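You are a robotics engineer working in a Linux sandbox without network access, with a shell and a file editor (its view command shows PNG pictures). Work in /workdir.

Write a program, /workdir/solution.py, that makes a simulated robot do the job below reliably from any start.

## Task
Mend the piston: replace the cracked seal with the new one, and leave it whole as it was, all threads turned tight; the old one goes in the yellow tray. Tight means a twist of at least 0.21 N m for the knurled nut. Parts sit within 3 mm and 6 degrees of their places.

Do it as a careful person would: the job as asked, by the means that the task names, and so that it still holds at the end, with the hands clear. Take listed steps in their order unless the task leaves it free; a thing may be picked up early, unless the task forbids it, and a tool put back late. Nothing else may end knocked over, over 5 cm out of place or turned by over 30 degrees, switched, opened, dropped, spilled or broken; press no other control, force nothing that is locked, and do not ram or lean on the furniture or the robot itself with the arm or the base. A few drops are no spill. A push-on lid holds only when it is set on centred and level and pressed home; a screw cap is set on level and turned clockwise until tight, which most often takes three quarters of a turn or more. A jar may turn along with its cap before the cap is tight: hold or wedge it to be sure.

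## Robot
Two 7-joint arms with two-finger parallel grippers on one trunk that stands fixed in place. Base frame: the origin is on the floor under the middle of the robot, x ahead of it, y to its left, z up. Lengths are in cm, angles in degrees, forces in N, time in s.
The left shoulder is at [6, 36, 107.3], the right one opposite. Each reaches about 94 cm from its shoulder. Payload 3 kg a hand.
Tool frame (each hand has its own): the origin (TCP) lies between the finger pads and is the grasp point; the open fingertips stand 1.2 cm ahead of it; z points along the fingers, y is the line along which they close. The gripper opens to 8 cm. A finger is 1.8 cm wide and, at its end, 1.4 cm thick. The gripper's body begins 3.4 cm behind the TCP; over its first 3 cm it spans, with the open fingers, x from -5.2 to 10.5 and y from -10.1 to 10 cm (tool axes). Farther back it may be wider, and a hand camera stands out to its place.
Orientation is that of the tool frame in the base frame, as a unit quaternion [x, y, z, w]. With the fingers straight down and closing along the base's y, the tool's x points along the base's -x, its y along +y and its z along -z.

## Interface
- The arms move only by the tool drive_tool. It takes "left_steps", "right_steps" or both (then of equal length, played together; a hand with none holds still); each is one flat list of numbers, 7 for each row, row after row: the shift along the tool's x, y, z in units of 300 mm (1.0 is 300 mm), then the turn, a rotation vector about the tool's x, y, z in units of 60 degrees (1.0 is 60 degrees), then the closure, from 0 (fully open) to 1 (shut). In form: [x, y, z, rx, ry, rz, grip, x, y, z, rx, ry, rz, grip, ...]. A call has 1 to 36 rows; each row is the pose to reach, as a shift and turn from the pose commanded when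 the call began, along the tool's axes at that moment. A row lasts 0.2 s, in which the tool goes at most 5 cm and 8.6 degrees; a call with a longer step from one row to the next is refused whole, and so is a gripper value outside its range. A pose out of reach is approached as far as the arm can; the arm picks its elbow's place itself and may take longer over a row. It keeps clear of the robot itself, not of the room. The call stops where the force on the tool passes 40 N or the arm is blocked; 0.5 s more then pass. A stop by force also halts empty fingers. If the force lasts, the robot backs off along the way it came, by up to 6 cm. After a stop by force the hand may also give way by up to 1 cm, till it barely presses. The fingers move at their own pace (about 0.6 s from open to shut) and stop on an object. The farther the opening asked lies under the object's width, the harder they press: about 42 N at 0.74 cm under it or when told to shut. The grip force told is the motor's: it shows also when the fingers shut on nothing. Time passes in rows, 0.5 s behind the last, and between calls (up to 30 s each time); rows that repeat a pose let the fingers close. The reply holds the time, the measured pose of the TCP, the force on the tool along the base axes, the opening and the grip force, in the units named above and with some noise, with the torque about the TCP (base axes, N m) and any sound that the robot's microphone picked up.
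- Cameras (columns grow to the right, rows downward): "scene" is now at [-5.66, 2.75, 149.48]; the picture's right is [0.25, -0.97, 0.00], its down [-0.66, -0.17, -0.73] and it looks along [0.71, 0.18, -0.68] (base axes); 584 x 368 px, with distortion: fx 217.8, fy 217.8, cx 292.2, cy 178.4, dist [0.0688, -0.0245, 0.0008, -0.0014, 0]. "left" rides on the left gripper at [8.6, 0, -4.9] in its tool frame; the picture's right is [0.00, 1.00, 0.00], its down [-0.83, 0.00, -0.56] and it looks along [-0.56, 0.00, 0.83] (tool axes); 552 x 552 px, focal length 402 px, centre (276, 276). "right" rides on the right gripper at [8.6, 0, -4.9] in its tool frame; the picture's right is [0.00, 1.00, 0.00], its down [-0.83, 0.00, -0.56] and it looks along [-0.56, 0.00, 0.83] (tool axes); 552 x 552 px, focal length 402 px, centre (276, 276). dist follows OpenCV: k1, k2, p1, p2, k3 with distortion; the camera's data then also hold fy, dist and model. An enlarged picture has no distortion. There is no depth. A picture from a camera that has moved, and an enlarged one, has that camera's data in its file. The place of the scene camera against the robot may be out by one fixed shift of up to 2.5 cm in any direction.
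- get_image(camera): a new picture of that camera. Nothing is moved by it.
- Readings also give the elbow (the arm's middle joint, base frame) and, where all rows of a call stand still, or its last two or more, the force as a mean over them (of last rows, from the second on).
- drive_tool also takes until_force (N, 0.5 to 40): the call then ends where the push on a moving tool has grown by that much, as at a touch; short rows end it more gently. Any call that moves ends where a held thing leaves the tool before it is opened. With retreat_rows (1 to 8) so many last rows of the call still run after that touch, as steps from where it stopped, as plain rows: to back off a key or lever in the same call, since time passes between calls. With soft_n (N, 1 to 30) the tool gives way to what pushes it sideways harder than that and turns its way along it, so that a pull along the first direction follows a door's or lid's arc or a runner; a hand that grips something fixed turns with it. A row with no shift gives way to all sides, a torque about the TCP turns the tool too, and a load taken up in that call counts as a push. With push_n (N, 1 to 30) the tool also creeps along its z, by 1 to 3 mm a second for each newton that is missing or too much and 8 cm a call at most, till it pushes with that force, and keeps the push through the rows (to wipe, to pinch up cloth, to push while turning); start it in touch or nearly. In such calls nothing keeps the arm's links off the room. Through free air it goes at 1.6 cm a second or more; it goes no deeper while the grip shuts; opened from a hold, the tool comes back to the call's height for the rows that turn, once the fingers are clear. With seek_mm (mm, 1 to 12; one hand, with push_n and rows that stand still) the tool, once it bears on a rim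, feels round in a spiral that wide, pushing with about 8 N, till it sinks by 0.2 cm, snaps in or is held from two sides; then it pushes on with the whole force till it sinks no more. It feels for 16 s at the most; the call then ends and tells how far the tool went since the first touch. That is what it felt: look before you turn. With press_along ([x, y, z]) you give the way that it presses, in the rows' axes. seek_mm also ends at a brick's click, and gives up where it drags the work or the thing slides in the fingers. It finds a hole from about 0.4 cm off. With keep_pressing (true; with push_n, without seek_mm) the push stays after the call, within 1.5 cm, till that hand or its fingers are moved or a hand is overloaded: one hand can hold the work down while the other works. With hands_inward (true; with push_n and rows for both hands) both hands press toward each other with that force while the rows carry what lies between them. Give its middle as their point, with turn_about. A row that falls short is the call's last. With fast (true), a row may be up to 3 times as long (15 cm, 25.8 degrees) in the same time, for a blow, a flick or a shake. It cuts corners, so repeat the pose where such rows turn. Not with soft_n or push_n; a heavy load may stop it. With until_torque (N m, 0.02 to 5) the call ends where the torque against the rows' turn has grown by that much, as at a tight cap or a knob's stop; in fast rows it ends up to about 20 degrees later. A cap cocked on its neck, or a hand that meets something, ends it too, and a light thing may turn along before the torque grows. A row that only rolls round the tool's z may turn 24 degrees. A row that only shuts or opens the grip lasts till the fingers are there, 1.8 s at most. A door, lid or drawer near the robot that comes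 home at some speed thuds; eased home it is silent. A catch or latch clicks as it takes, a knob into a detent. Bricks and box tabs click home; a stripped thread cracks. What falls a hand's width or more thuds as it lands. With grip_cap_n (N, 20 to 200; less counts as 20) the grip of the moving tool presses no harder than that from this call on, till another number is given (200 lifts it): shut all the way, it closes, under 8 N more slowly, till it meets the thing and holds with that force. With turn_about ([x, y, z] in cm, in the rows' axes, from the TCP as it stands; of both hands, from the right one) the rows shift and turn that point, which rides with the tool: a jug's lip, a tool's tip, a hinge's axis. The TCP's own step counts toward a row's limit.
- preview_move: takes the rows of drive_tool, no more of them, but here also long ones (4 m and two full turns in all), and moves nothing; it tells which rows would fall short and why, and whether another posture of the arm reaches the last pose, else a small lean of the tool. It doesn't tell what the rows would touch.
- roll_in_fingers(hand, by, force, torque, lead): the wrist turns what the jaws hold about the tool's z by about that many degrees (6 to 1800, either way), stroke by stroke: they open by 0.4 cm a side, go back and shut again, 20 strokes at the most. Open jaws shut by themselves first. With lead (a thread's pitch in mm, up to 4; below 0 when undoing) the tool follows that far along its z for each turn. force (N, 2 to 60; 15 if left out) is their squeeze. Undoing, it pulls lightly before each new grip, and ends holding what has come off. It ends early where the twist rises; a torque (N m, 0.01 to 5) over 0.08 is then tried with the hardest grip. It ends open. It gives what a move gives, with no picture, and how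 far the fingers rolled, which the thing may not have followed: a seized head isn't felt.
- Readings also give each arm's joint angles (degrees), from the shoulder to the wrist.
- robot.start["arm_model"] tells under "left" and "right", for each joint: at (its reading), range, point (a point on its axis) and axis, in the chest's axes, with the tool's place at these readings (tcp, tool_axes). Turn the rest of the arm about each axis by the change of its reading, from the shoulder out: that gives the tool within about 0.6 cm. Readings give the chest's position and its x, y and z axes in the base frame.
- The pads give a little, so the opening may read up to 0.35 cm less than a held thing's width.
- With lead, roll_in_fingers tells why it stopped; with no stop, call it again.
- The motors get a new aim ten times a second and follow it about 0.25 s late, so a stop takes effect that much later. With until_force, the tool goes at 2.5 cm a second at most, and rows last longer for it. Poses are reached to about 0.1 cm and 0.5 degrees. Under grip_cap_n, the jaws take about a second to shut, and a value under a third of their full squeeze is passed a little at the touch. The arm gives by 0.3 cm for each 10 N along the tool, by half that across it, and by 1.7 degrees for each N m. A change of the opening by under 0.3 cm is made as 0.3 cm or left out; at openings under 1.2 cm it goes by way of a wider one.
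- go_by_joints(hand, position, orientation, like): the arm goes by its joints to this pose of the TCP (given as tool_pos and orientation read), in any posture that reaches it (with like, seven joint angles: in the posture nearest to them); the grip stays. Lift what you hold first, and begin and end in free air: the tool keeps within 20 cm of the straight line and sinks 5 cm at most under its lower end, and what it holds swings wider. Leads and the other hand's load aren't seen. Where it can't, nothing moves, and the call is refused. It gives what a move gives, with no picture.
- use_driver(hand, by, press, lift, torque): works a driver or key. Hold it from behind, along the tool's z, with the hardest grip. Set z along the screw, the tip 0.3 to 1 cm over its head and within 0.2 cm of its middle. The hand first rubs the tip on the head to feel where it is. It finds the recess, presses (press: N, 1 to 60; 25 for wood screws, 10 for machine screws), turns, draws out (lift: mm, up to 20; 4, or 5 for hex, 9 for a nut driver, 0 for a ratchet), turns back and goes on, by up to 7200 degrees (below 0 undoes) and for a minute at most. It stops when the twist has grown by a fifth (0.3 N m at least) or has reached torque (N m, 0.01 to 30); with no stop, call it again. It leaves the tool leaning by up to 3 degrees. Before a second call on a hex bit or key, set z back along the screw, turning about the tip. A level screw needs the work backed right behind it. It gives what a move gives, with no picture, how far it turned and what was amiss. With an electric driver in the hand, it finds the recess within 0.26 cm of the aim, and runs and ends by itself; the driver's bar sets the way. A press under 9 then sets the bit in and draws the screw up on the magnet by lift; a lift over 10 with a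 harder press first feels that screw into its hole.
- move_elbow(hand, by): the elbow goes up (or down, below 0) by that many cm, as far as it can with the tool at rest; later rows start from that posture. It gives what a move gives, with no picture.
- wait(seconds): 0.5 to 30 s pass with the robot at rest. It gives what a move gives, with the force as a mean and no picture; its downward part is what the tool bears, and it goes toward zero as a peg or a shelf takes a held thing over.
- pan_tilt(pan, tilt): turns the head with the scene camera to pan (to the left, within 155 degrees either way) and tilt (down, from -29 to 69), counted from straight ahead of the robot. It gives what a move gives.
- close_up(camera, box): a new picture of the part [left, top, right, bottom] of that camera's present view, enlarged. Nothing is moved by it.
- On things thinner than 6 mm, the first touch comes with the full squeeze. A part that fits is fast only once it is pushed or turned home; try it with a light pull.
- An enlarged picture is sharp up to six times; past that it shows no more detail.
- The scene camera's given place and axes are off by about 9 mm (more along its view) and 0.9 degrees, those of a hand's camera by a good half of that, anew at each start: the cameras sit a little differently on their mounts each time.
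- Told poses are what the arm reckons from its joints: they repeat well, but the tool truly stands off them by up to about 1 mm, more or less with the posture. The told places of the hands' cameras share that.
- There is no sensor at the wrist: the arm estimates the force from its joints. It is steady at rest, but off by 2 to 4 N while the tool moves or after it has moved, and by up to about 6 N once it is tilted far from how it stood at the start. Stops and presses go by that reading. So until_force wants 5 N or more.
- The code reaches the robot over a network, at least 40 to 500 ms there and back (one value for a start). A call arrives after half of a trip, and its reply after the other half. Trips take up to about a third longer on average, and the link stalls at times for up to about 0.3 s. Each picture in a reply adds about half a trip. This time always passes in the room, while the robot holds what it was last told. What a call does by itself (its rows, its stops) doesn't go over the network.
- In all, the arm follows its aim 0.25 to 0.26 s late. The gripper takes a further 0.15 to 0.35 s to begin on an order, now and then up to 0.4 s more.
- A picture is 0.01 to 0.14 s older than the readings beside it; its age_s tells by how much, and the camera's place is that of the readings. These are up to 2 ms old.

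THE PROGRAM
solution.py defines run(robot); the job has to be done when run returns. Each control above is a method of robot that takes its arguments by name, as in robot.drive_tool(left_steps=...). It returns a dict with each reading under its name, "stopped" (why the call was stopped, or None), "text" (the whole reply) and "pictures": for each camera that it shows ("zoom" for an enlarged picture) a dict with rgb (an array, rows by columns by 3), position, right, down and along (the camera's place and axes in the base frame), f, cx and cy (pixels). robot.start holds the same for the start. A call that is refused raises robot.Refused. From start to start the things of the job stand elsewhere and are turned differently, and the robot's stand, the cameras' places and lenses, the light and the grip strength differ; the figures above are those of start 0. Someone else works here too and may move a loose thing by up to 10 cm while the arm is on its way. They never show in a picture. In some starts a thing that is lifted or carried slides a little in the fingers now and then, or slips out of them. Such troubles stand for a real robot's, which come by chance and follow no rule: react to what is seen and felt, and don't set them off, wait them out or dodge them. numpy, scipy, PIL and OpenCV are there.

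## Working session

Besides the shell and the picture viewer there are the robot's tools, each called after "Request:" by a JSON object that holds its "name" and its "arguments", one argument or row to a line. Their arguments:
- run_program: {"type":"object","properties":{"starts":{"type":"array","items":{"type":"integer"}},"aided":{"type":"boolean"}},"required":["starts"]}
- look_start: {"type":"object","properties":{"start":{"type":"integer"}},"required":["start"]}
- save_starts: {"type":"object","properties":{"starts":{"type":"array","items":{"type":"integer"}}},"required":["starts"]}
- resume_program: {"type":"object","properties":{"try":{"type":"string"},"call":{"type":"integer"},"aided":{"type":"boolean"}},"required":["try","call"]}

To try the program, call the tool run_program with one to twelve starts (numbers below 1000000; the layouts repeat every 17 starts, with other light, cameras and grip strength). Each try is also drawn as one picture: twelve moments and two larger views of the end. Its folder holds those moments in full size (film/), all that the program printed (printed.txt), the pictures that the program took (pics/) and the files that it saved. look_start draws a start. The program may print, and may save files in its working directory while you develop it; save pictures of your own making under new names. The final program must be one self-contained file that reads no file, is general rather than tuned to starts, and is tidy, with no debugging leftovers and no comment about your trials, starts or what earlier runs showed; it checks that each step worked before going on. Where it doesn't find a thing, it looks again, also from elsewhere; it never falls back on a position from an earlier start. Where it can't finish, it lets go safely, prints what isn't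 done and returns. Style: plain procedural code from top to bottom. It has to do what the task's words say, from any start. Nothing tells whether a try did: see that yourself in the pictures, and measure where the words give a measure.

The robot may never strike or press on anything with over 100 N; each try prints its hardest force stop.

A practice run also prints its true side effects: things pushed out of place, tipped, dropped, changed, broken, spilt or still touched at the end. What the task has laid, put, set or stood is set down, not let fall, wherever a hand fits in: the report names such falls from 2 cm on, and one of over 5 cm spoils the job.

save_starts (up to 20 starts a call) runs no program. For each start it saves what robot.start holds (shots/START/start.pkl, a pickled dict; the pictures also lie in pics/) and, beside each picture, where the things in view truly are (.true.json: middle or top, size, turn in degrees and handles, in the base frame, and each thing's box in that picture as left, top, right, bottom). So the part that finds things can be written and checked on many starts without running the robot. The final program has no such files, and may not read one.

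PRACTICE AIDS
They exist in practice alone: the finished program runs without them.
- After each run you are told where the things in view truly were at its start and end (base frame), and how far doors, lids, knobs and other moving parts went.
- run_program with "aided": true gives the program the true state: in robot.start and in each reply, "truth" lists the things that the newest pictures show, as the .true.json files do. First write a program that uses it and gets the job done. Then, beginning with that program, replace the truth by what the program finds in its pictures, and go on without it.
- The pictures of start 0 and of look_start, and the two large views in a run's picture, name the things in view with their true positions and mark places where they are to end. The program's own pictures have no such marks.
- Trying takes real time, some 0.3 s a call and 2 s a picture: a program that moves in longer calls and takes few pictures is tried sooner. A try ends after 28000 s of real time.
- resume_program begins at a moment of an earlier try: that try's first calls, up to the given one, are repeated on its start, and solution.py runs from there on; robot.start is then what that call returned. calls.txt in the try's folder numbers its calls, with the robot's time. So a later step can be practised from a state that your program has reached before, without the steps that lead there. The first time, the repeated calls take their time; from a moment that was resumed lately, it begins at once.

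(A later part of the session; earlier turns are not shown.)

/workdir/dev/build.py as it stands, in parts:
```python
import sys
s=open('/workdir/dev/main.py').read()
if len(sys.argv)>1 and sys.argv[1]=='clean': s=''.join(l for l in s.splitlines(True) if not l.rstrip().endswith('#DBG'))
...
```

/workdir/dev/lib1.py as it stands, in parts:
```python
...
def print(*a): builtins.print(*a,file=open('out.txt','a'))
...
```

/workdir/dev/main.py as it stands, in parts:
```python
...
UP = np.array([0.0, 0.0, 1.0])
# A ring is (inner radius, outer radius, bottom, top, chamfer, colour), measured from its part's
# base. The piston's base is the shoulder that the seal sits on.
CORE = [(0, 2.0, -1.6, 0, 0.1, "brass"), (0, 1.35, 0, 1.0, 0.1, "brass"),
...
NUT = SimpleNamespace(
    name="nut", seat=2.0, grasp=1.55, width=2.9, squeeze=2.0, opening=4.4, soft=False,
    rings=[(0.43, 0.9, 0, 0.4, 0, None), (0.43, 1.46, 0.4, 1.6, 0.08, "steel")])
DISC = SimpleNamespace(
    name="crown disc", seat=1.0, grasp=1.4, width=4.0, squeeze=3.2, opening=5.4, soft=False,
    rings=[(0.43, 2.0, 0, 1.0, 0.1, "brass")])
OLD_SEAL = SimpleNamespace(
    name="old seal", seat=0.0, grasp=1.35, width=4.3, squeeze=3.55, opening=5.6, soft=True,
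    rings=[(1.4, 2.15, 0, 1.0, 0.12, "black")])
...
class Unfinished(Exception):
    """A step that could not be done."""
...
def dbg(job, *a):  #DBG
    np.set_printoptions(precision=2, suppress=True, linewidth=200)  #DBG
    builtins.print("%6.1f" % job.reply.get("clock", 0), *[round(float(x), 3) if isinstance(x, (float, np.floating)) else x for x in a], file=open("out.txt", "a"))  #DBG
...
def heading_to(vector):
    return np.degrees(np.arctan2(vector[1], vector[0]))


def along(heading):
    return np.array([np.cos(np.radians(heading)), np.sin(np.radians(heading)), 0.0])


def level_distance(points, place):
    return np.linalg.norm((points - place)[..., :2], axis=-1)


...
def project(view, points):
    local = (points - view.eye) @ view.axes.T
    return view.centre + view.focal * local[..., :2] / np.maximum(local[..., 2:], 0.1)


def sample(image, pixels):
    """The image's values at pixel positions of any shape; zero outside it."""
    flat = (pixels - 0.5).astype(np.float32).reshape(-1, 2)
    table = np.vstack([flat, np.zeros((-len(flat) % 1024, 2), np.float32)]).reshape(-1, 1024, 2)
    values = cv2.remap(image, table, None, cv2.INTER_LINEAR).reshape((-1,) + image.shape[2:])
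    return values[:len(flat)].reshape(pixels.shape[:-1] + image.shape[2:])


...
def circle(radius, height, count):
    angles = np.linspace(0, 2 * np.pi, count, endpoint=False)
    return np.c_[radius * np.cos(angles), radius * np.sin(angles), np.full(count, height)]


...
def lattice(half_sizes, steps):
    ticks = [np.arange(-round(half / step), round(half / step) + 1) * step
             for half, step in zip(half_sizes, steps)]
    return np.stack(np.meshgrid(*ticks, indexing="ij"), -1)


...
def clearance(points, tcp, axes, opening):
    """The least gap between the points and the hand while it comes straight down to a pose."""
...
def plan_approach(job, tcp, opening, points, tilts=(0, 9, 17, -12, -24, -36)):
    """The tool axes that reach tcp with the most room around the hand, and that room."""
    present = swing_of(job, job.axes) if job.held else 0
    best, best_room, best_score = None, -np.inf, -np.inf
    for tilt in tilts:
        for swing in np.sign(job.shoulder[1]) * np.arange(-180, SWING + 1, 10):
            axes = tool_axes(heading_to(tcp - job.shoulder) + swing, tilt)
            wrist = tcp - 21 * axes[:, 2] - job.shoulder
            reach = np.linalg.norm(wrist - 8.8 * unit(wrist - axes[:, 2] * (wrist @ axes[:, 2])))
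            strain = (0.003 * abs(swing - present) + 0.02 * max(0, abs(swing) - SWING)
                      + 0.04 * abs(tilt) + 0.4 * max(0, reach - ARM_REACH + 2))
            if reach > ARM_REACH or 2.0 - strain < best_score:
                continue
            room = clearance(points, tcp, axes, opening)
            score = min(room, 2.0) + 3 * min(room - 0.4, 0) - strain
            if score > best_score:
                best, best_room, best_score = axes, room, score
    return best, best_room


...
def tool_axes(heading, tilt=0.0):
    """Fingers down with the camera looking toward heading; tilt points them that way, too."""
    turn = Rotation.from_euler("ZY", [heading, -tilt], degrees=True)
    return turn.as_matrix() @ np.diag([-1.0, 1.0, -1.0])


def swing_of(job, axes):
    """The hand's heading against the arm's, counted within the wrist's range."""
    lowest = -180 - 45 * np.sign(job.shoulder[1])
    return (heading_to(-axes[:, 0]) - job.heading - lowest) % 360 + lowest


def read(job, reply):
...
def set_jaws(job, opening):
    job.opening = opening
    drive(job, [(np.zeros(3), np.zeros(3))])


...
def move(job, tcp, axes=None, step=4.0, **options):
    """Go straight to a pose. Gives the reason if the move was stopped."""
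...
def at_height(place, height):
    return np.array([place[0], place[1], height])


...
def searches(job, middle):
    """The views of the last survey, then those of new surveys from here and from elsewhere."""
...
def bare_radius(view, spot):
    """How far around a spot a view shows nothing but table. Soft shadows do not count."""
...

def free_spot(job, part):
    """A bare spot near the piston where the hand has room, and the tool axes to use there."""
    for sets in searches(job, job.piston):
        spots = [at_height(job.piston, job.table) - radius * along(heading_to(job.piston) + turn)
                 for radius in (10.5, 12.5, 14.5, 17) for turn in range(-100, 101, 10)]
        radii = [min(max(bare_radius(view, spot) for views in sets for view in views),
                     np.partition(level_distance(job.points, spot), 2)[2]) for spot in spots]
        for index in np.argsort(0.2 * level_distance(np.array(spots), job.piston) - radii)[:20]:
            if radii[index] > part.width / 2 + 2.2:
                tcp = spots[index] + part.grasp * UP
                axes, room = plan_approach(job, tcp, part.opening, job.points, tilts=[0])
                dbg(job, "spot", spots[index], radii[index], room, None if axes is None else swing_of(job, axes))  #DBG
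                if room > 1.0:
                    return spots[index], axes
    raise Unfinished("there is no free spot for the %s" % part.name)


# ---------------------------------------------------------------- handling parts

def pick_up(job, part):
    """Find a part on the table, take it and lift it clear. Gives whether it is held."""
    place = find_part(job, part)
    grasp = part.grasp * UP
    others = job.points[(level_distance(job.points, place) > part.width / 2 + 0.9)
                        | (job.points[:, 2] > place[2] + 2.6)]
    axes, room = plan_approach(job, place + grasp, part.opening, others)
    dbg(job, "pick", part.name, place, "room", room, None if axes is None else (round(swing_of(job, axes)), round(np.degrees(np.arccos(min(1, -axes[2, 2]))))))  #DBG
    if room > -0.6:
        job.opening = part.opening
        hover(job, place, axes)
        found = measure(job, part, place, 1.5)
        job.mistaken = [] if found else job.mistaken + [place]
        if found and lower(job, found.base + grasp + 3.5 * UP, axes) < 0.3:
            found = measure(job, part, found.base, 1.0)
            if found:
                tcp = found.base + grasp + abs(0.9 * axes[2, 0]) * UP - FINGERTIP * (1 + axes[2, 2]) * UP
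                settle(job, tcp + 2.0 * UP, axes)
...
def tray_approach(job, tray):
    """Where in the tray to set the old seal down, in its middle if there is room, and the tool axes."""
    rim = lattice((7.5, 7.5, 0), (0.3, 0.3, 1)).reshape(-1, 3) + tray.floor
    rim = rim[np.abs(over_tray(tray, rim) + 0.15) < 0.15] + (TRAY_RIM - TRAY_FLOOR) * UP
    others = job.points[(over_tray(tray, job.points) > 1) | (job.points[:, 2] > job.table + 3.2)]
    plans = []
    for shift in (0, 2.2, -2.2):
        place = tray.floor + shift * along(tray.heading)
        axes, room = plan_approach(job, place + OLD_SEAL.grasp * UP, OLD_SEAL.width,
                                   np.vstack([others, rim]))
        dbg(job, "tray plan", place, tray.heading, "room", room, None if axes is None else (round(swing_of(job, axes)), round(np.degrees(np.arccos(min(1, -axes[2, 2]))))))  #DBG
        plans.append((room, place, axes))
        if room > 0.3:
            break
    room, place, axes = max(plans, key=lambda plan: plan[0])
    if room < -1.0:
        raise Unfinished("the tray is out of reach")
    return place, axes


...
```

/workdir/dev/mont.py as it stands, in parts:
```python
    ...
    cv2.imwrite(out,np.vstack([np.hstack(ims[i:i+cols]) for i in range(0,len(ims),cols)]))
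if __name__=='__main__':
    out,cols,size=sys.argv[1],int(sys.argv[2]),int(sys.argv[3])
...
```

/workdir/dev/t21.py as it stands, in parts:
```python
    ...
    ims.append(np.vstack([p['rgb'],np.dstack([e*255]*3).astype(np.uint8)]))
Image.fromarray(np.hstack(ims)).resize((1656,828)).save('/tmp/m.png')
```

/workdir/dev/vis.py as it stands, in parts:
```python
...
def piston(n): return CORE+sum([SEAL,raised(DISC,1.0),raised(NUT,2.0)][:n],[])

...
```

View /workdir/runs/015_start71/film.png

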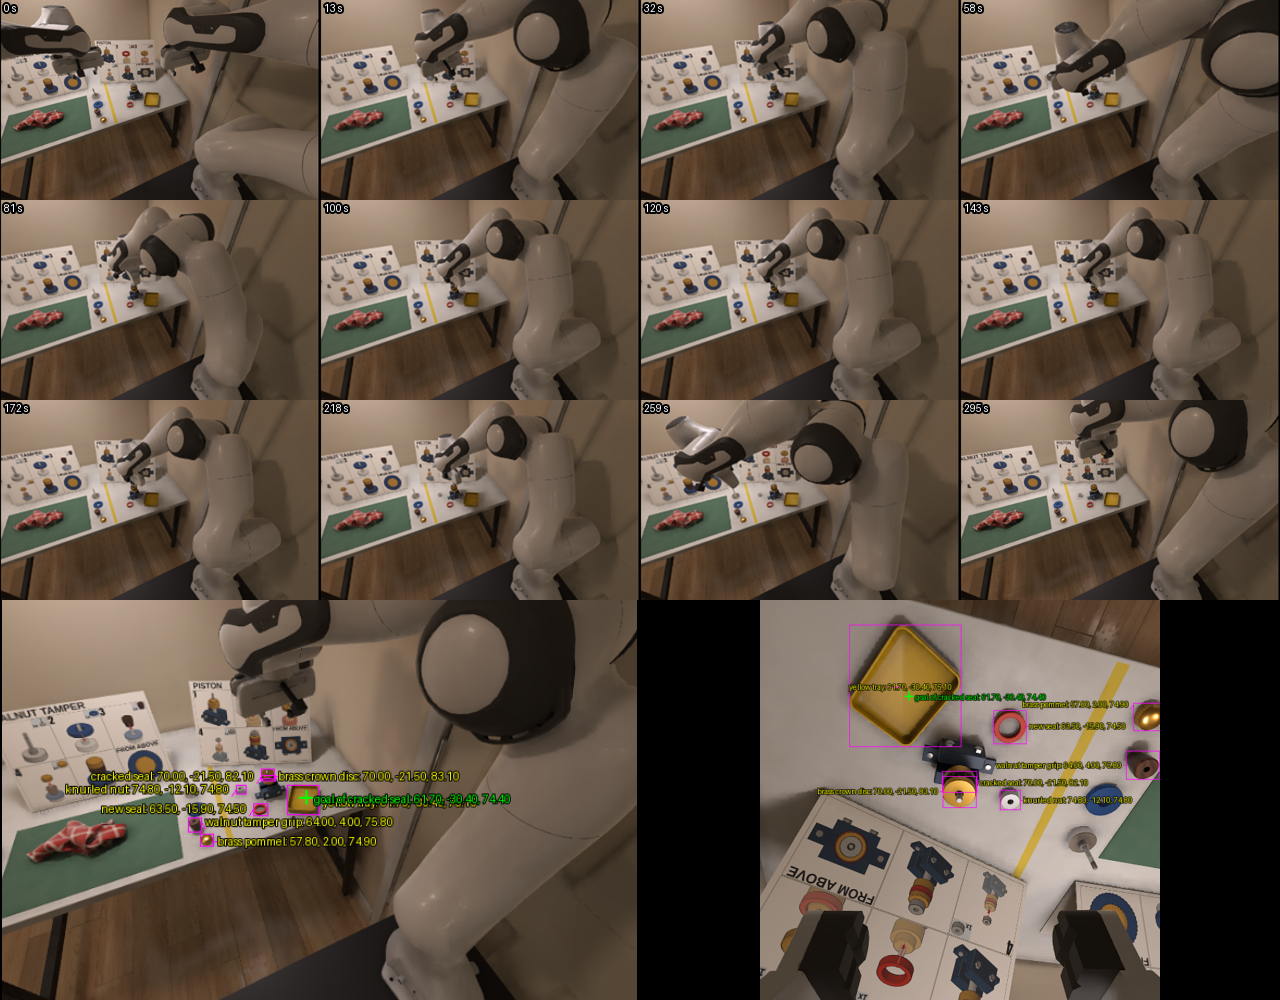

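```bash
cd /workdir; cat > dev/t23.py <<'EOF'
import sys, pickle, glob, time
sys.path.insert(0,'dev')
import main
from main import *
np.set_printoptions(precision=2,suppress=True)
def load(f):
    d=pickle.load(open(f,'rb'))
    job=SimpleNamespace(table=d['table'],piston=d['piston'],shoulder=d['shoulder'],points=d['points'],held=None,reply={})
    job.views=[[SimpleNamespace(cache={},**w) for w in vs] for vs in d['views']]
    job.heading=heading_to(job.piston-job.shoulder)
    return job
def top(job):
    g=lattice((26,26,0),(0.1,0.1,1))[::-1,::-1,0]+at_height(job.piston,job.table)
    ims=[sample(vs[0].rgb,project(vs[0],g)) for vs in job.views]
    im=np.where(ims[0].sum(2,keepdims=True)>0,ims[0],ims[1])
    return np.ascontiguousarray(im[:,:,::-1])
def px(job,p): return (int(260-(p[1]-job.piston[1])*10),int(260-(p[0]-job.piston[0])*10))
if __name__=='__main__':
  ims=[]
  for f in sys.argv[1:]:
    job=load('runs/%s/survey1.pkl'%f); im=top(job); t=time.time()
    for p in job.points: cv2.circle(im,px(job,p),1,(255,0,0),-1)
    spots=lattice((21,21,0),(1.5,1.5,1)).reshape(-1,3)+at_height(job.piston,job.table)
    for s in spots:
        r=min(max(bare_radius(v,s) for vs in job.views for v in vs),np.partition(level_distance(job.points,s),2)[2])
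        if r>3.0:
            axes,room=plan_approach(job,s+1.4*UP,5.4,job.points,tilts=[0])
            cv2.circle(im,px(job,s),3 if r<3.6 else 5 if r<4.2 else 7,(0,200,0) if room>1 else (0,200,255) if room>0.4 else (0,0,255),-1)
    cv2.putText(im,f,(5,20),0,0.6,(0,255,255),2); ims.append(im); print(f,time.time()-t)
  while len(ims)%3: ims.append(ims[0]*0)
  cv2.imwrite('/tmp/m.png',np.vstack([np.hstack(ims[i:i+3]) for i in range(0,len(ims),3)]))
EOF
python dev/t23.py 015_start71 013_start1 013_start5 013_start8 015_start10 013_start11
```

```text
015_start71 8.193403959274292
013_start1 7.916928768157959
013_start5 5.705051898956299
013_start8 7.512478828430176
015_start10 7.238738059997559
013_start11 8.150402545928955
```

View /tmp/m.png

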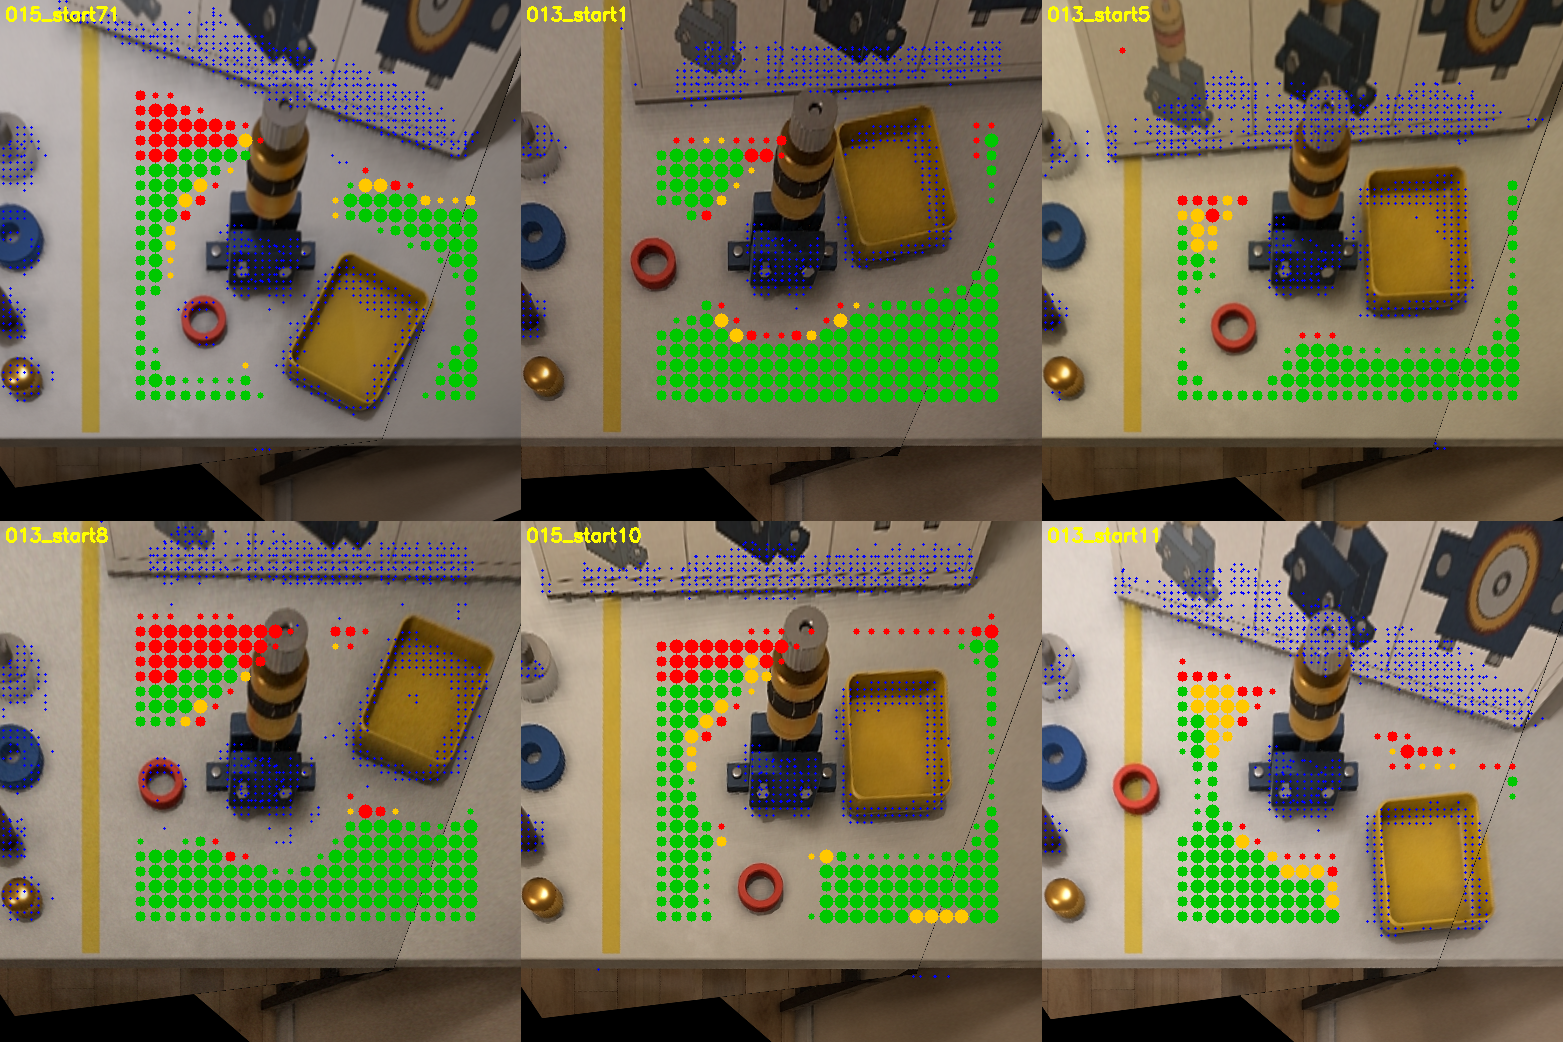

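```bash
cd /workdir; cp dev/main.py dev/main_015.py; python - <<'EOF'
s=open('dev/main.py').read()
def rep(a,b,n=1):
    global s
    assert s.count(a)==n,(s.count(a),a)
    s=s.replace(a,b)
rep('''    """The tool axes that reach tcp with the most room around the hand, and that room."""
    present = swing_of(job, job.axes) if job.held else 0
    best, best_room, best_score = None, -np.inf, -np.inf
''','''    """The tool axes that reach tcp with much room around the hand and little strain on the arm."""
    present = swing_of(job, job.axes) if job.held else 0
    best = SimpleNamespace(axes=None, room=-np.inf, score=-np.inf)
''')
rep("2.0 - strain < best_score","2.0 - strain < best.score")
rep('''            if score > best_score:
                best, best_room, best_score = axes, room, score
    return best, best_room
''','''            if score > best.score:
                best = SimpleNamespace(axes=axes, room=room, score=score)
    return best
''')
a=s.index("def free_spot"); b=s.index("# ---------------------------------------------------------------- handling parts")
s=s[:a]+'''def free_spot(job, part):
    """A bare spot near the piston where the hand has room, and the tool axes to use there."""
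    spots = lattice((18, 18, 0), (1.5, 1.5, 1)).reshape(-1, 3) + at_height(job.piston, job.table)
    for sets in searches(job, job.piston):
        options = []
        for spot in spots:
            radius = min(max(bare_radius(view, spot) for view in sets[0] + sets[1]),
                         np.partition(level_distance(job.points, spot), 2)[2])
            margin = min(radius - part.width / 2, 3.0)
            if margin > 1.7:
                plan = plan_approach(job, spot + part.grasp * UP, part.opening, job.points, [0])
                if plan.room > 0.5:
                    options.append((margin + plan.score - 0.1 * level_distance(spot, job.piston),
                                    spot, plan.axes))
        if options:
            dbg(job, "spot", len(options), *[(round(o[0], 2), o[1], round(swing_of(job, o[2])), round(clearance(job.points, o[1] + part.grasp * UP, o[2], part.opening), 2)) for o in [max(options, key=lambda option: option[0])]])  #DBG
            return max(options, key=lambda option: option[0])[1:]
    raise Unfinished("there is no free spot for the %s" % part.name)


'''+s[b:]
rep('''    axes, room = plan_approach(job, place + grasp, part.opening, others)
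    dbg(job, "pick", part.name, place, "room", room, None''','''    plan = plan_approach(job, place + grasp, part.opening, others)
    axes = plan.axes
    dbg(job, "pick", part.name, place, "room", plan.room, None''')
rep("    if room > -0.6:\n","    if plan.room > -0.6:\n")
rep('''        axes, room = plan_approach(job, place + OLD_SEAL.grasp * UP, OLD_SEAL.width,
                                   np.vstack([others, rim]))
        dbg(job, "tray plan", place, tray.heading, "room", room, None if axes is None else (round(swing_of(job, axes)), round(np.degrees(np.arccos(min(1, -axes[2, 2]))))))  #DBG
        plans.append((room, place, axes))
        if room > 0.3:
''','''        plan = plan_approach(job, place + OLD_SEAL.grasp * UP, OLD_SEAL.width,
                             np.vstack([others, rim]))
        dbg(job, "tray plan", place, tray.heading, "room", plan.room, None if plan.axes is None else (round(swing_of(job, plan.axes)), round(np.degrees(np.arccos(min(1, -plan.axes[2, 2]))))))  #DBG
        plans.append((plan.room, place, plan.axes))
        if plan.room > 0.3:
''')
open('dev/main.py','w').write(s)
EOF
cat > /tmp/t.py <<'EOF'
import sys; sys.path.insert(0,'dev')
from t23 import *
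main.dbg=lambda job,*a: print(*a)
ims=[]
for f in sys.argv[1:]:
    job=load('runs/%s/survey1.pkl'%f); im=top(job); t=time.time(); print(f)
    for part in (NUT,DISC):
        job.held=part if part is NUT else None; job.axes=tool_axes(job.heading+100)
        s,ax=free_spot(job,part); job.points=np.vstack([job.points, s + circle(part.width / 2, 1.2, 16)])
        cv2.circle(im,px(job,s),int(part.width*5),(0,255,0),2)
        for y in(-1,1): cv2.line(im,px(job,s+ax@[-.9,y*(part.opening/2+1.4),0]),px(job,s+ax@[.9,y*(part.opening/2+1.4),0]),(0,0,255),2)
        cv2.polylines(im,[np.array([px(job,s+ax@[x,y,0]) for x,y in((-5.2,-10),(4,-10),(4,-2.6),(10.5,-2.6),(10.5,2.6),(4,2.6),(4,10),(-5.2,10))])],True,(255,255,0),1)
    cv2.putText(im,f,(5,20),0,0.6,(0,255,255),2); ims.append(cv2.resize(im,(380,380),interpolation=cv2.INTER_AREA))
while len(ims)%5: ims.append(ims[0]*0)
cv2.imwrite('/tmp/m.png',np.vstack([np.hstack(ims[i:i+5]) for i in range(0,len(ims),5)]))
EOF
python /tmp/t.py 015_start34 013_start1 015_start53 015_start71 013_start4 013_start5 015_start6 013_start7 013_start8 013_start9 015_start10 013_start11 015_start12 013_start13 015_start14 015_start15 015_start16
```

```text
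015_start34
spot 59 (np.float64(3.84), array([59.3 , 26.24, 74.13]), 44, np.float64(2.14))
spot 26 (np.float64(3.92), array([59.3 , 35.24, 74.13]), -16, np.float64(1.98))
013_start1
spot 151 (np.float64(3.8), array([ 63.93, -35.49,  74.01]), 52, np.float64(2.09))
spot 117 (np.float64(3.88), array([ 59.43, -24.99,  74.01]), -17, np.float64(2.0))
015_start53
spot 60 (np.float64(3.95), array([75.33, 13.17, 73.98]), 92, np.float64(2.49))
spot 30 (np.float64(3.5), array([60.33, 23.67, 73.98]), -3, np.float64(2.35))
015_start71
spot 92 (np.float64(3.65), array([ 77.55, -10.94,  74.06]), 86, np.float64(2.25))
spot 54 (np.float64(3.69), array([ 76.05, -31.94,  74.06]), -29, np.float64(1.96))
013_start4
spot 106 (np.float64(3.96), array([67.24, 18.16, 73.97]), 81, np.float64(2.2))
spot 65 (np.float64(3.65), array([61.24, 19.66, 73.97]), 11, np.float64(2.19))
013_start5
spot 78 (np.float64(3.7), array([ 59.44, -22.97,  74.07]), 21, np.float64(2.02))
spot 46 (np.float64(3.4), array([ 57.94, -30.47,  74.07]), -17, np.float64(1.93))
015_start6
spot 54 (np.float64(3.76), array([64.81, 22.24, 73.91]), 37, np.float64(2.05))
spot 14 (np.float64(3.04), array([58.81, 22.24, 73.91]), -5, np.float64(3.47))
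013_start7
spot 112 (np.float64(3.89), array([65.73, 18.14, 74.  ]), 81, np.float64(2.23))
spot 64 (np.float64(3.8), array([65.73, 36.14, 74.  ]), -32, np.float64(2.39))
013_start8
spot 143 (np.float64(3.79), array([ 59.33, -16.93,  73.97]), 107, np.float64(1.94))
spot 100 (np.float64(3.86), array([ 59.33, -25.93,  73.97]), -2, np.float64(2.96))
013_start9
spot 65 (np.float64(3.61), array([61.24, 30.13, 74.  ]), 2, np.float64(2.12))
spot 25 (np.float64(3.53), array([58.24, 24.13, 74.  ]), 25, np.float64(2.46))
015_start10
spot 121 (np.float64(3.74), array([ 77.45, -12.73,  74.03]), 75, np.float64(2.01))
spot 80 (np.float64(3.9), array([ 60.95, -27.73,  74.03]), -4, np.float64(1.98))
013_start11
spot 84 (np.float64(3.72), array([ 58.06, -16.96,  74.11]), 107, np.float64(2.12))
spot 48 (np.float64(3.72), array([ 65.56, -12.46,  74.11]), -81, np.float64(2.05))
015_start12
spot 145 (np.float64(3.84), array([59.28, 26.21, 74.02]), 44, np.float64(2.17))
spot 96 (np.float64(3.9), array([59.28, 35.21, 74.02]), -26, np.float64(2.04))
013_start13
spot 86 (np.float64(3.89), array([69.31, 16.17, 74.03]), 63, np.float64(1.94))
spot 51 (np.float64(3.95), array([64.81, 23.67, 74.03]), -2, np.float64(2.13))
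015_start14
spot 91 (np.float64(3.94), array([70.82, 14.62, 74.02]), 82, np.float64(1.97))
spot 45 (np.float64(3.85), array([67.82, 31.12, 74.02]), -24, np.float64(2.36))
015_start15
spot 114 (np.float64(3.95), array([75.31, 13.19, 74.03]), 92, np.float64(2.25))
spot 72 (np.float64(3.94), array([66.31, 28.19, 74.03]), -7, np.float64(1.98))
015_start16
spot 104 (np.float64(3.73), array([57.72, 29.24, 74.04]), 27, np.float64(2.24))
spot 54 (np.float64(3.82), array([60.72, 38.24, 74.04]), -33, np.float64(2.17))
```

View /tmp/m.png

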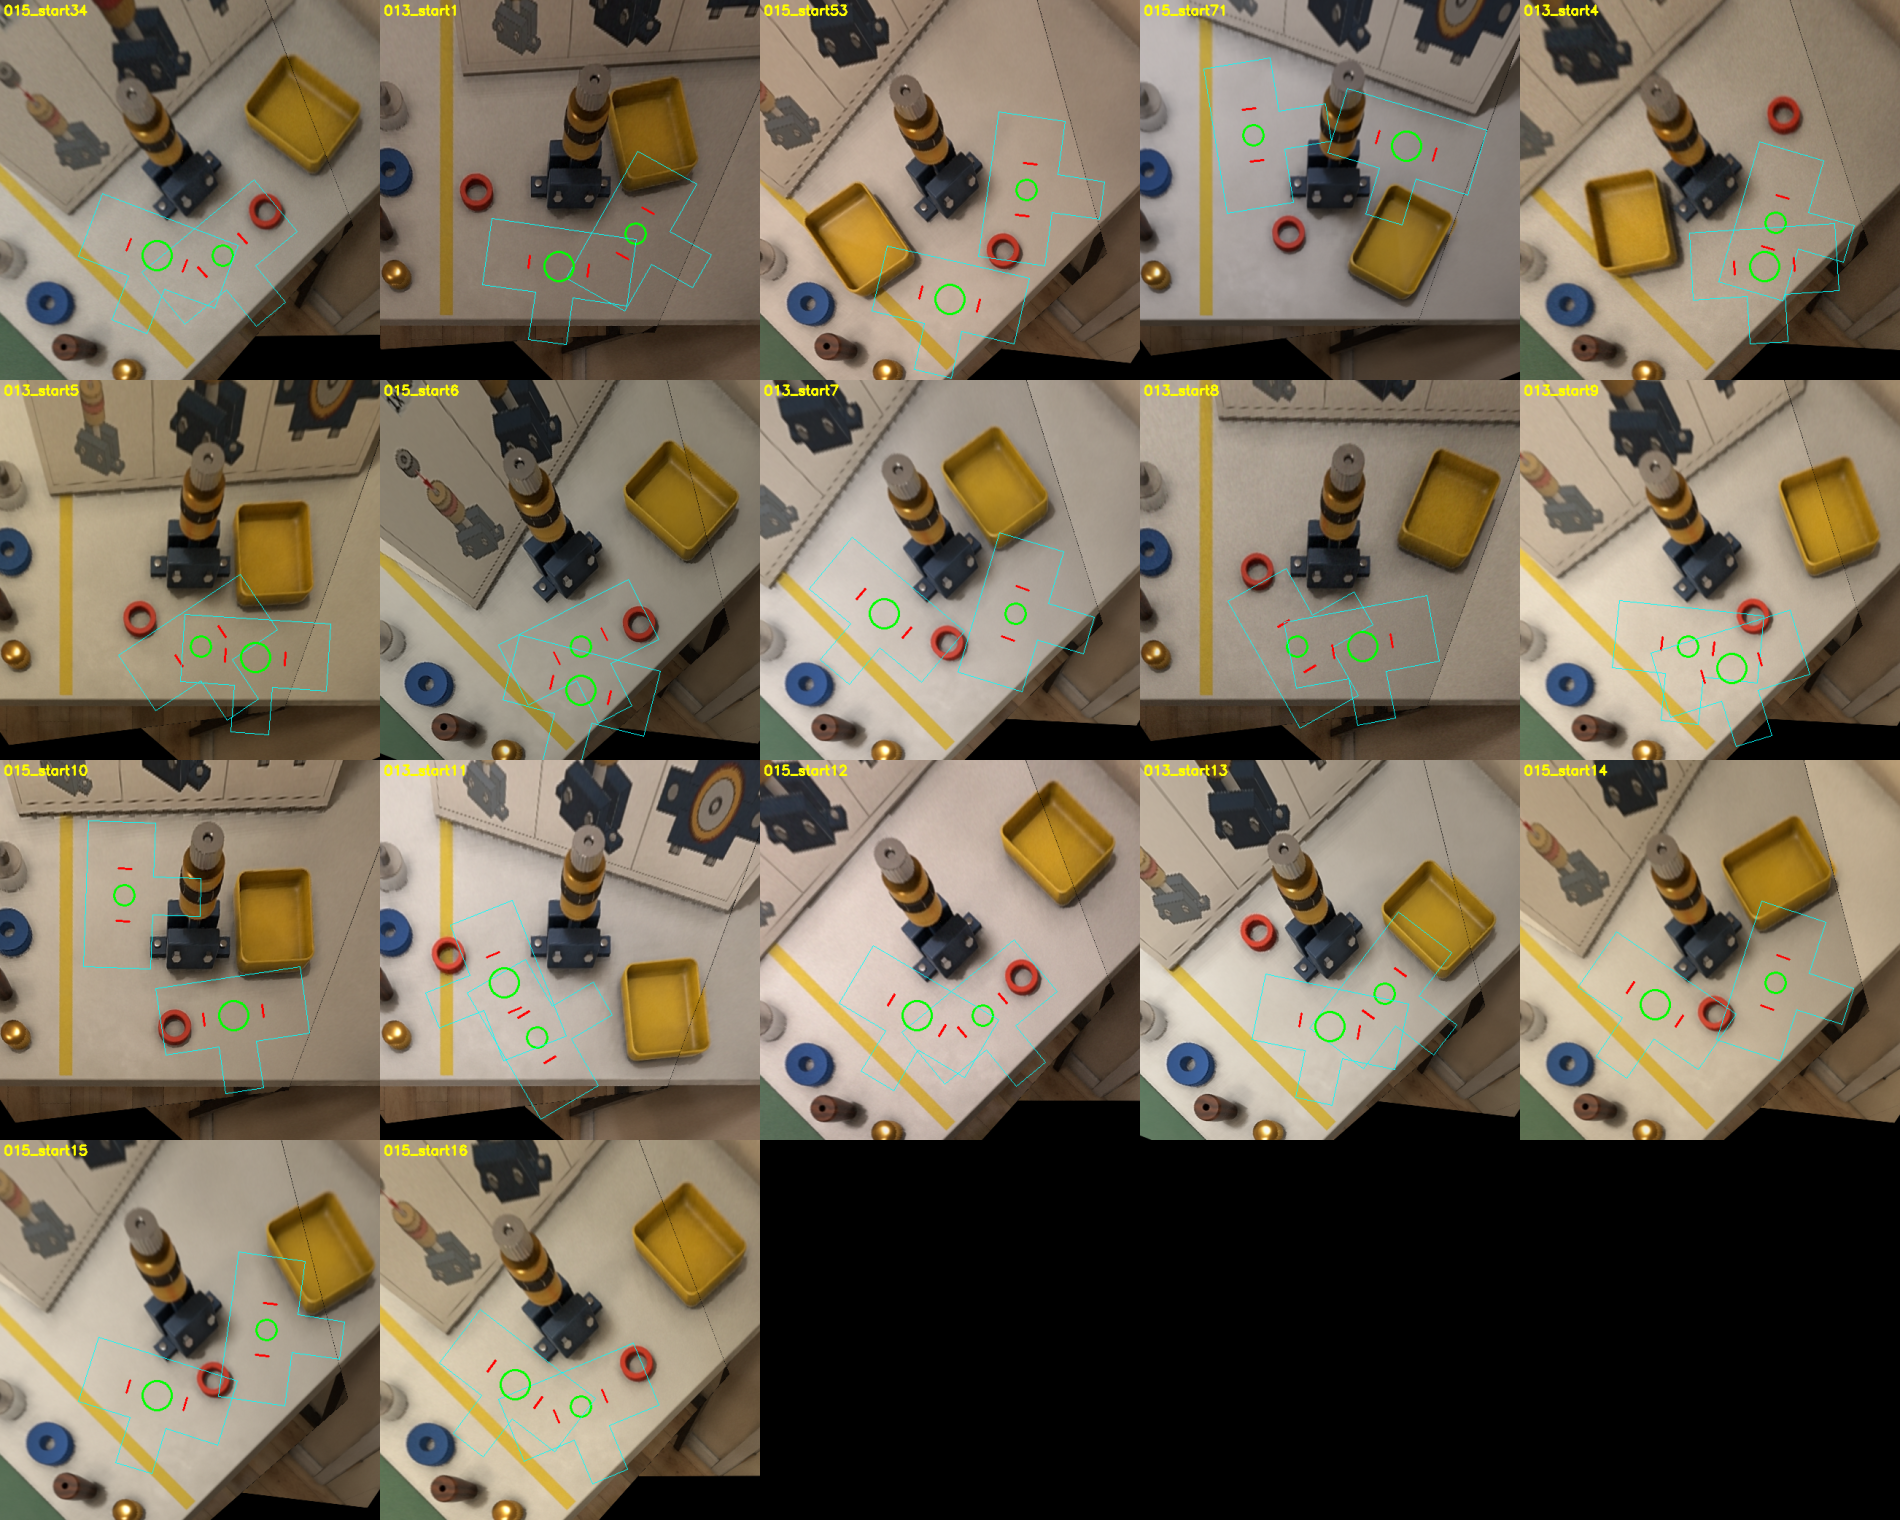

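```bash
cd /workdir; cat > /tmp/exp.py <<'EOF'

def run(robot):
    job = SimpleNamespace(robot=robot, reply=robot.start, opening=5.6, heading=0.0, piston=None,
                          mount=np.zeros(6), held=None, views=[], left_at={}, mistaken=[], loud=1)
    job.hand="left"; job.shoulder=np.array([6,36,107.3]); job.heading=-10.0; read(job, robot.start)
    p0,a0=job.tcp.copy(),job.axes.copy()
    h=heading_to(-a0[:,0])
    for name,d,ax in (("up.2",0.2*UP,a0),("up.1",0.1*UP,a0),("same",0*UP,a0),("same",0*UP,a0),("back",-0.3*along(h),a0),("fwd",0.3*along(h),a0),("tilt9",-0.05*UP,tool_axes(h,9)),("swing-10",0*UP,tool_axes(h-10,17)),("same",0*UP,a0),("down.05",-0.05*UP,a0)):
        move(job,p0+d+1*UP,ax); move(job,p0+d,ax,step=0.3)
        set_jaws(job,3.55)
        print(name, job.tcp, job.reply["left_ft_force"], job.reply["left_gripper_width"], job.reply["left_finger_force"], (job.reply["stopped"] or "")[:70])
        set_jaws(job,5.6)
EOF
cat dev/main.py /tmp/exp.py > solution.py
```

```text
(no output)
```

Request:
{"name": "resume_program", "arguments": {
  "try": "015_start53",
  "call": 185
}}

```text
start 53: the program ran to its end; ended at 343 s after 40 calls; force stops 0; side effects: none; picture: runs/018_start53/film.png
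truly, at the start (base frame, cm): new seal middle [66.5, 16.2, 74.5], turned -137.0 degrees; brass crown disc middle [75.3, 23.7, 83.1], turned -45.0 degrees; knurled nut middle [75.3, 23.7, 84.4], turned -45.0 degrees; cracked seal middle [75.3, 23.7, 82.1], turned -45.0 degrees; tray top [67.4, 35.0, 74.4], turned 124.0 degrees; walnut tamper grip middle [53.0, 37.5, 75.8], turned -45.0 degrees; brass pommel middle [50.1, 31.7, 74.9], turned -45.0 degrees; blue levelling collar middle [59.3, 42.3, 74.5], turned -45.0 degrees; yellow tray middle [67.4, 35.0, 75.1], turned 124.0 degrees
truly, at the end (base frame, cm): new seal middle [67.7, 22.9, 74.5], turned -136.0 degrees; brass crown disc middle [72.1, 9.5, 74.5], turned -45.0 degrees; knurled nut middle [79.1, 11.7, 74.8], turned -13.0 degrees; cracked seal middle [67.7, 35.0, 74.9], turned -45.0 degrees; tray top [67.6, 35.2, 74.4], turned 124.0 degrees; yellow tray middle [67.6, 35.2, 75.1], turned 124.0 degrees; brass pommel middle [50.1, 31.7, 74.9], turned -45.0 degrees; walnut tamper grip middle [53.0, 37.5, 75.8], turned -45.0 degrees; blue levelling collar middle [59.3, 42.3, 74.5], turned -45.0 degrees; tamping disc middle [65.2, 48.6, 77.7], turned -45.0 degrees; door middle [47.5, -54.6, 99.9], turned to 0.0 degrees (shut 0.0, open 100.0); leaflet middle [96.1, 40.2, 87.3], turned -39.0 degrees
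truly, parts that move: door turns from 0 (shut) to 100 (open) degrees: 0 at the start, 0 to 0 on the way, 0 at the end
up.2 [67.8  22.85 75.81] [-2.1, 1.5, -1.1] 3.43 4.8 
up.1 [67.68 22.9  75.7 ] [-0.3, 0.0, -0.5] 3.61 3.0 
same [67.73 22.93 75.65] [0.4, 1.3, -0.8] 3.59 3.9 
same [67.76 22.91 75.58] [1.0, 0.1, -1.8] 3.48 4.0 
back [67.42 22.79 75.56] [-1.4, 0.5, -2.1] 3.54 3.6 
fwd [68.05 22.96 75.58] [0.2, -0.7, -0.9] 3.61 3.1 
tilt9 [67.74 22.9  75.57] [-0.6, -1.3, -0.7] 3.59 3.8 
swing-10 [67.83 22.91 75.61] [0.8, -0.2, -0.7] 3.41 4.1 
same [67.75 22.9  75.58] [0.1, -1.1, -0.6] 3.48 4.1 
down.05 [67.83 22.88 75.51] [-1.1, -0.3, -1.0] 3.41 4.4
```

```bash
cd /workdir; for d in runs/01[0-5]_start*; do grep -H "left the tool" $d/out.txt 2>/dev/null | sed -e 's/runs.//; s/.out.txt:/ /; s/F \[[^]]*\] Tz [-0-9.]*//; s/(left hand)//; s/(right hand)//; s/: the held thing left the tool//' | cut -c1-170; done
```

```text
011_start0  291.2     @ [68.22 30.75 86.35]  w 3.44 4.7 ["left joints allow a turn about the tool's z of: [270.0, -130.0]", 'stopped in row 9 ; the commanded pose is now 
013_start1  222.7     @ [ 69.88 -26.51  86.3 ]  w 3.43 4.0 ['stopped in row 9 '] {'cra': ([69.9, -26.5, 85.8], -90.0, 0)}
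013_start11  183.8     @ [ 59.98 -18.41  77.91]  w 1.83 0.0 ['stopped in row 21 '] {'knu': ([60.0, -18.4, 74.8], 178.0, 0)}
013_start11  277.6     @ [ 70.09 -21.48  86.36]  w 3.45 4.6 ['stopped in row 9 '] {'cra': ([70.0, -21.5, 85.8], -90.0, 0)}
013_start13  228.9     @ [75.36 23.68 86.26]  w 3.38 4.5 ['stopped in row 9 '] {'cra': ([75.4, 23.7, 85.7], -45.0, 0)}
013_start14  207.3     @ [75.29 23.63 86.28]  w 3.46 4.4 ['stopped in row 9 '] {'cra': ([75.2, 23.7, 85.9], -45.0, 0)}
013_start2  254.7     @ [75.26 23.65 86.29]  w 3.39 4.3 ['stopped in row 9 '] {'cra': ([75.3, 23.6, 85.7], -45.0, 0)}
013_start3  227.6     @ [ 69.91 -21.55  86.19]  w 3.03 17.9 ['stopped in row 8 '] {'cra': ([70.0, -21.5, 85.8], -91.0, 1)}
013_start3  263.2     @ [ 69.97 -21.51  86.22]  w 3.39 4.8 ['stopped in row 8 '] {'cra': ([70.0, -21.5, 85.8], -96.0, 0)}
013_start4  212.8     @ [71.76 27.18 86.17]  w 3.44 4.6 ['stopped in row 8 '] {'cra': ([71.7, 27.2, 85.7], -45.0, 0)}
013_start5  258.6     @ [ 69.95 -21.44  86.4 ]  w 3.42 4.4 ['stopped in row 9 '] {'cra': ([69.9, -21.4, 85.9], -90.0, 0)}
013_start7  238.2     @ [71.77 27.11 86.29]  w 3.4 4.0 ['stopped in row 9 '] {'cra': ([71.8, 27.2, 85.8], -45.0, 0)}
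013_start8  251.6     @ [ 69.85 -21.44  86.17]  w 3.46 4.5 ['stopped in row 9 '] {'cra': ([69.9, -21.4, 85.7], -90.0, 0)}
013_start9  217.0     @ [71.7  27.05 86.21]  w 3.46 4.7 ['stopped in row 9 '] {'cra': ([71.7, 27.1, 85.7], -45.0, 0)}
015_start10  214.8     @ [ 70.03 -21.69  86.3 ]  w 3.41 4.1 ['stopped in row 9 '] {'cra': ([70.0, -21.5, 85.7], -90.0, 0)}
015_start12  235.7     @ [68.26 30.72 86.36]  w 3.46 5.4 ['stopped in row 9 '] {'cra': ([68.2, 30.8, 85.8], -45.0, 0)}
015_start14  206.8     @ [75.32 23.57 86.44]  w 3.43 4.9 ['stopped in row 9 '] {'cra': ([75.3, 23.6, 86.0], -44.0, 0)}
015_start15  247.3     @ [65.6  27.67 77.53]  w 3.02 1.4 ['stopped in row 22 '] {'bra': ([65.8, 27.6, 74.5], -43.0, 0)}
015_start15  282.8     @ [75.29 23.59 86.25]  w 3.42 4.4 ['stopped in row 9 '] {'cra': ([75.2, 23.6, 85.8], -45.0, 0)}
015_start16  249.6     @ [68.15 30.72 86.28]  w 3.43 4.3 ['stopped in row 9 '] {'cra': ([68.2, 30.7, 85.8], -45.0, 0)}
015_start16  291.9     @ [63.15 21.37 76.98]  w 3.53 0.1 ['stopped in row 1 '] 
015_start16  338.0     @ [63.19 21.2  75.47]  w 3.53 3.3 ['stopped in row 1 '] {'new': ([63.3, 21.2, 74.5], -78.0, 0)}
015_start16  339.1     @ [63.16 21.26 78.18]  w 3.57 3.0 ['stopped in row 2 '] {'new': ([63.2, 21.3, 77.2], -78.0, 0)}
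015_start16  448.0     @ [70.77 20.63 83.88]  w 3.22 0.1 ['stopped in row 5 '] {'bra': ([70.9, 20.7, 74.5], -32.0, 0)}
015_start20  232.1     @ [ 69.85 -21.49  86.28]  w 3.43 4.0 ['stopped in row 9 '] {'cra': ([69.9, -21.4, 85.8], -92.0, 0)}
015_start34  213.5     @ [68.31 30.77 86.36]  w 3.42 5.5 ['stopped in row 9 '] {'cra': ([68.3, 30.8, 85.8], -45.0, 0)}
015_start35  259.4     @ [ 69.96 -26.63  86.34]  w 3.45 4.6 ['stopped in row 9 '] {'cra': ([69.8, -26.7, 85.9], -91.0, 0)}
015_start53  224.7     @ [75.36 23.65 86.06]  w 3.39 4.5 ['stopped in row 8 '] {'cra': ([75.3, 23.7, 85.6], -45.0, 0)}
015_start53  396.1     @ [79.03 11.8  81.92]  w 1.98 0.0 ['stopped in row 4 '] {'knu': ([78.8, 11.2, 74.8], -15.0, 0)}
015_start6  208.5     @ [75.32 23.78 86.07]  w 3.45 4.6 ['stopped in row 8 '] {'cra': ([75.3, 23.8, 85.7], -45.0, 0)}
015_start89  259.3     @ [71.73 27.13 86.15]  w 3.41 4.8 ['stopped in row 8 '] {'cra': ([71.7, 27.2, 85.8], -46.0, 0)}
```

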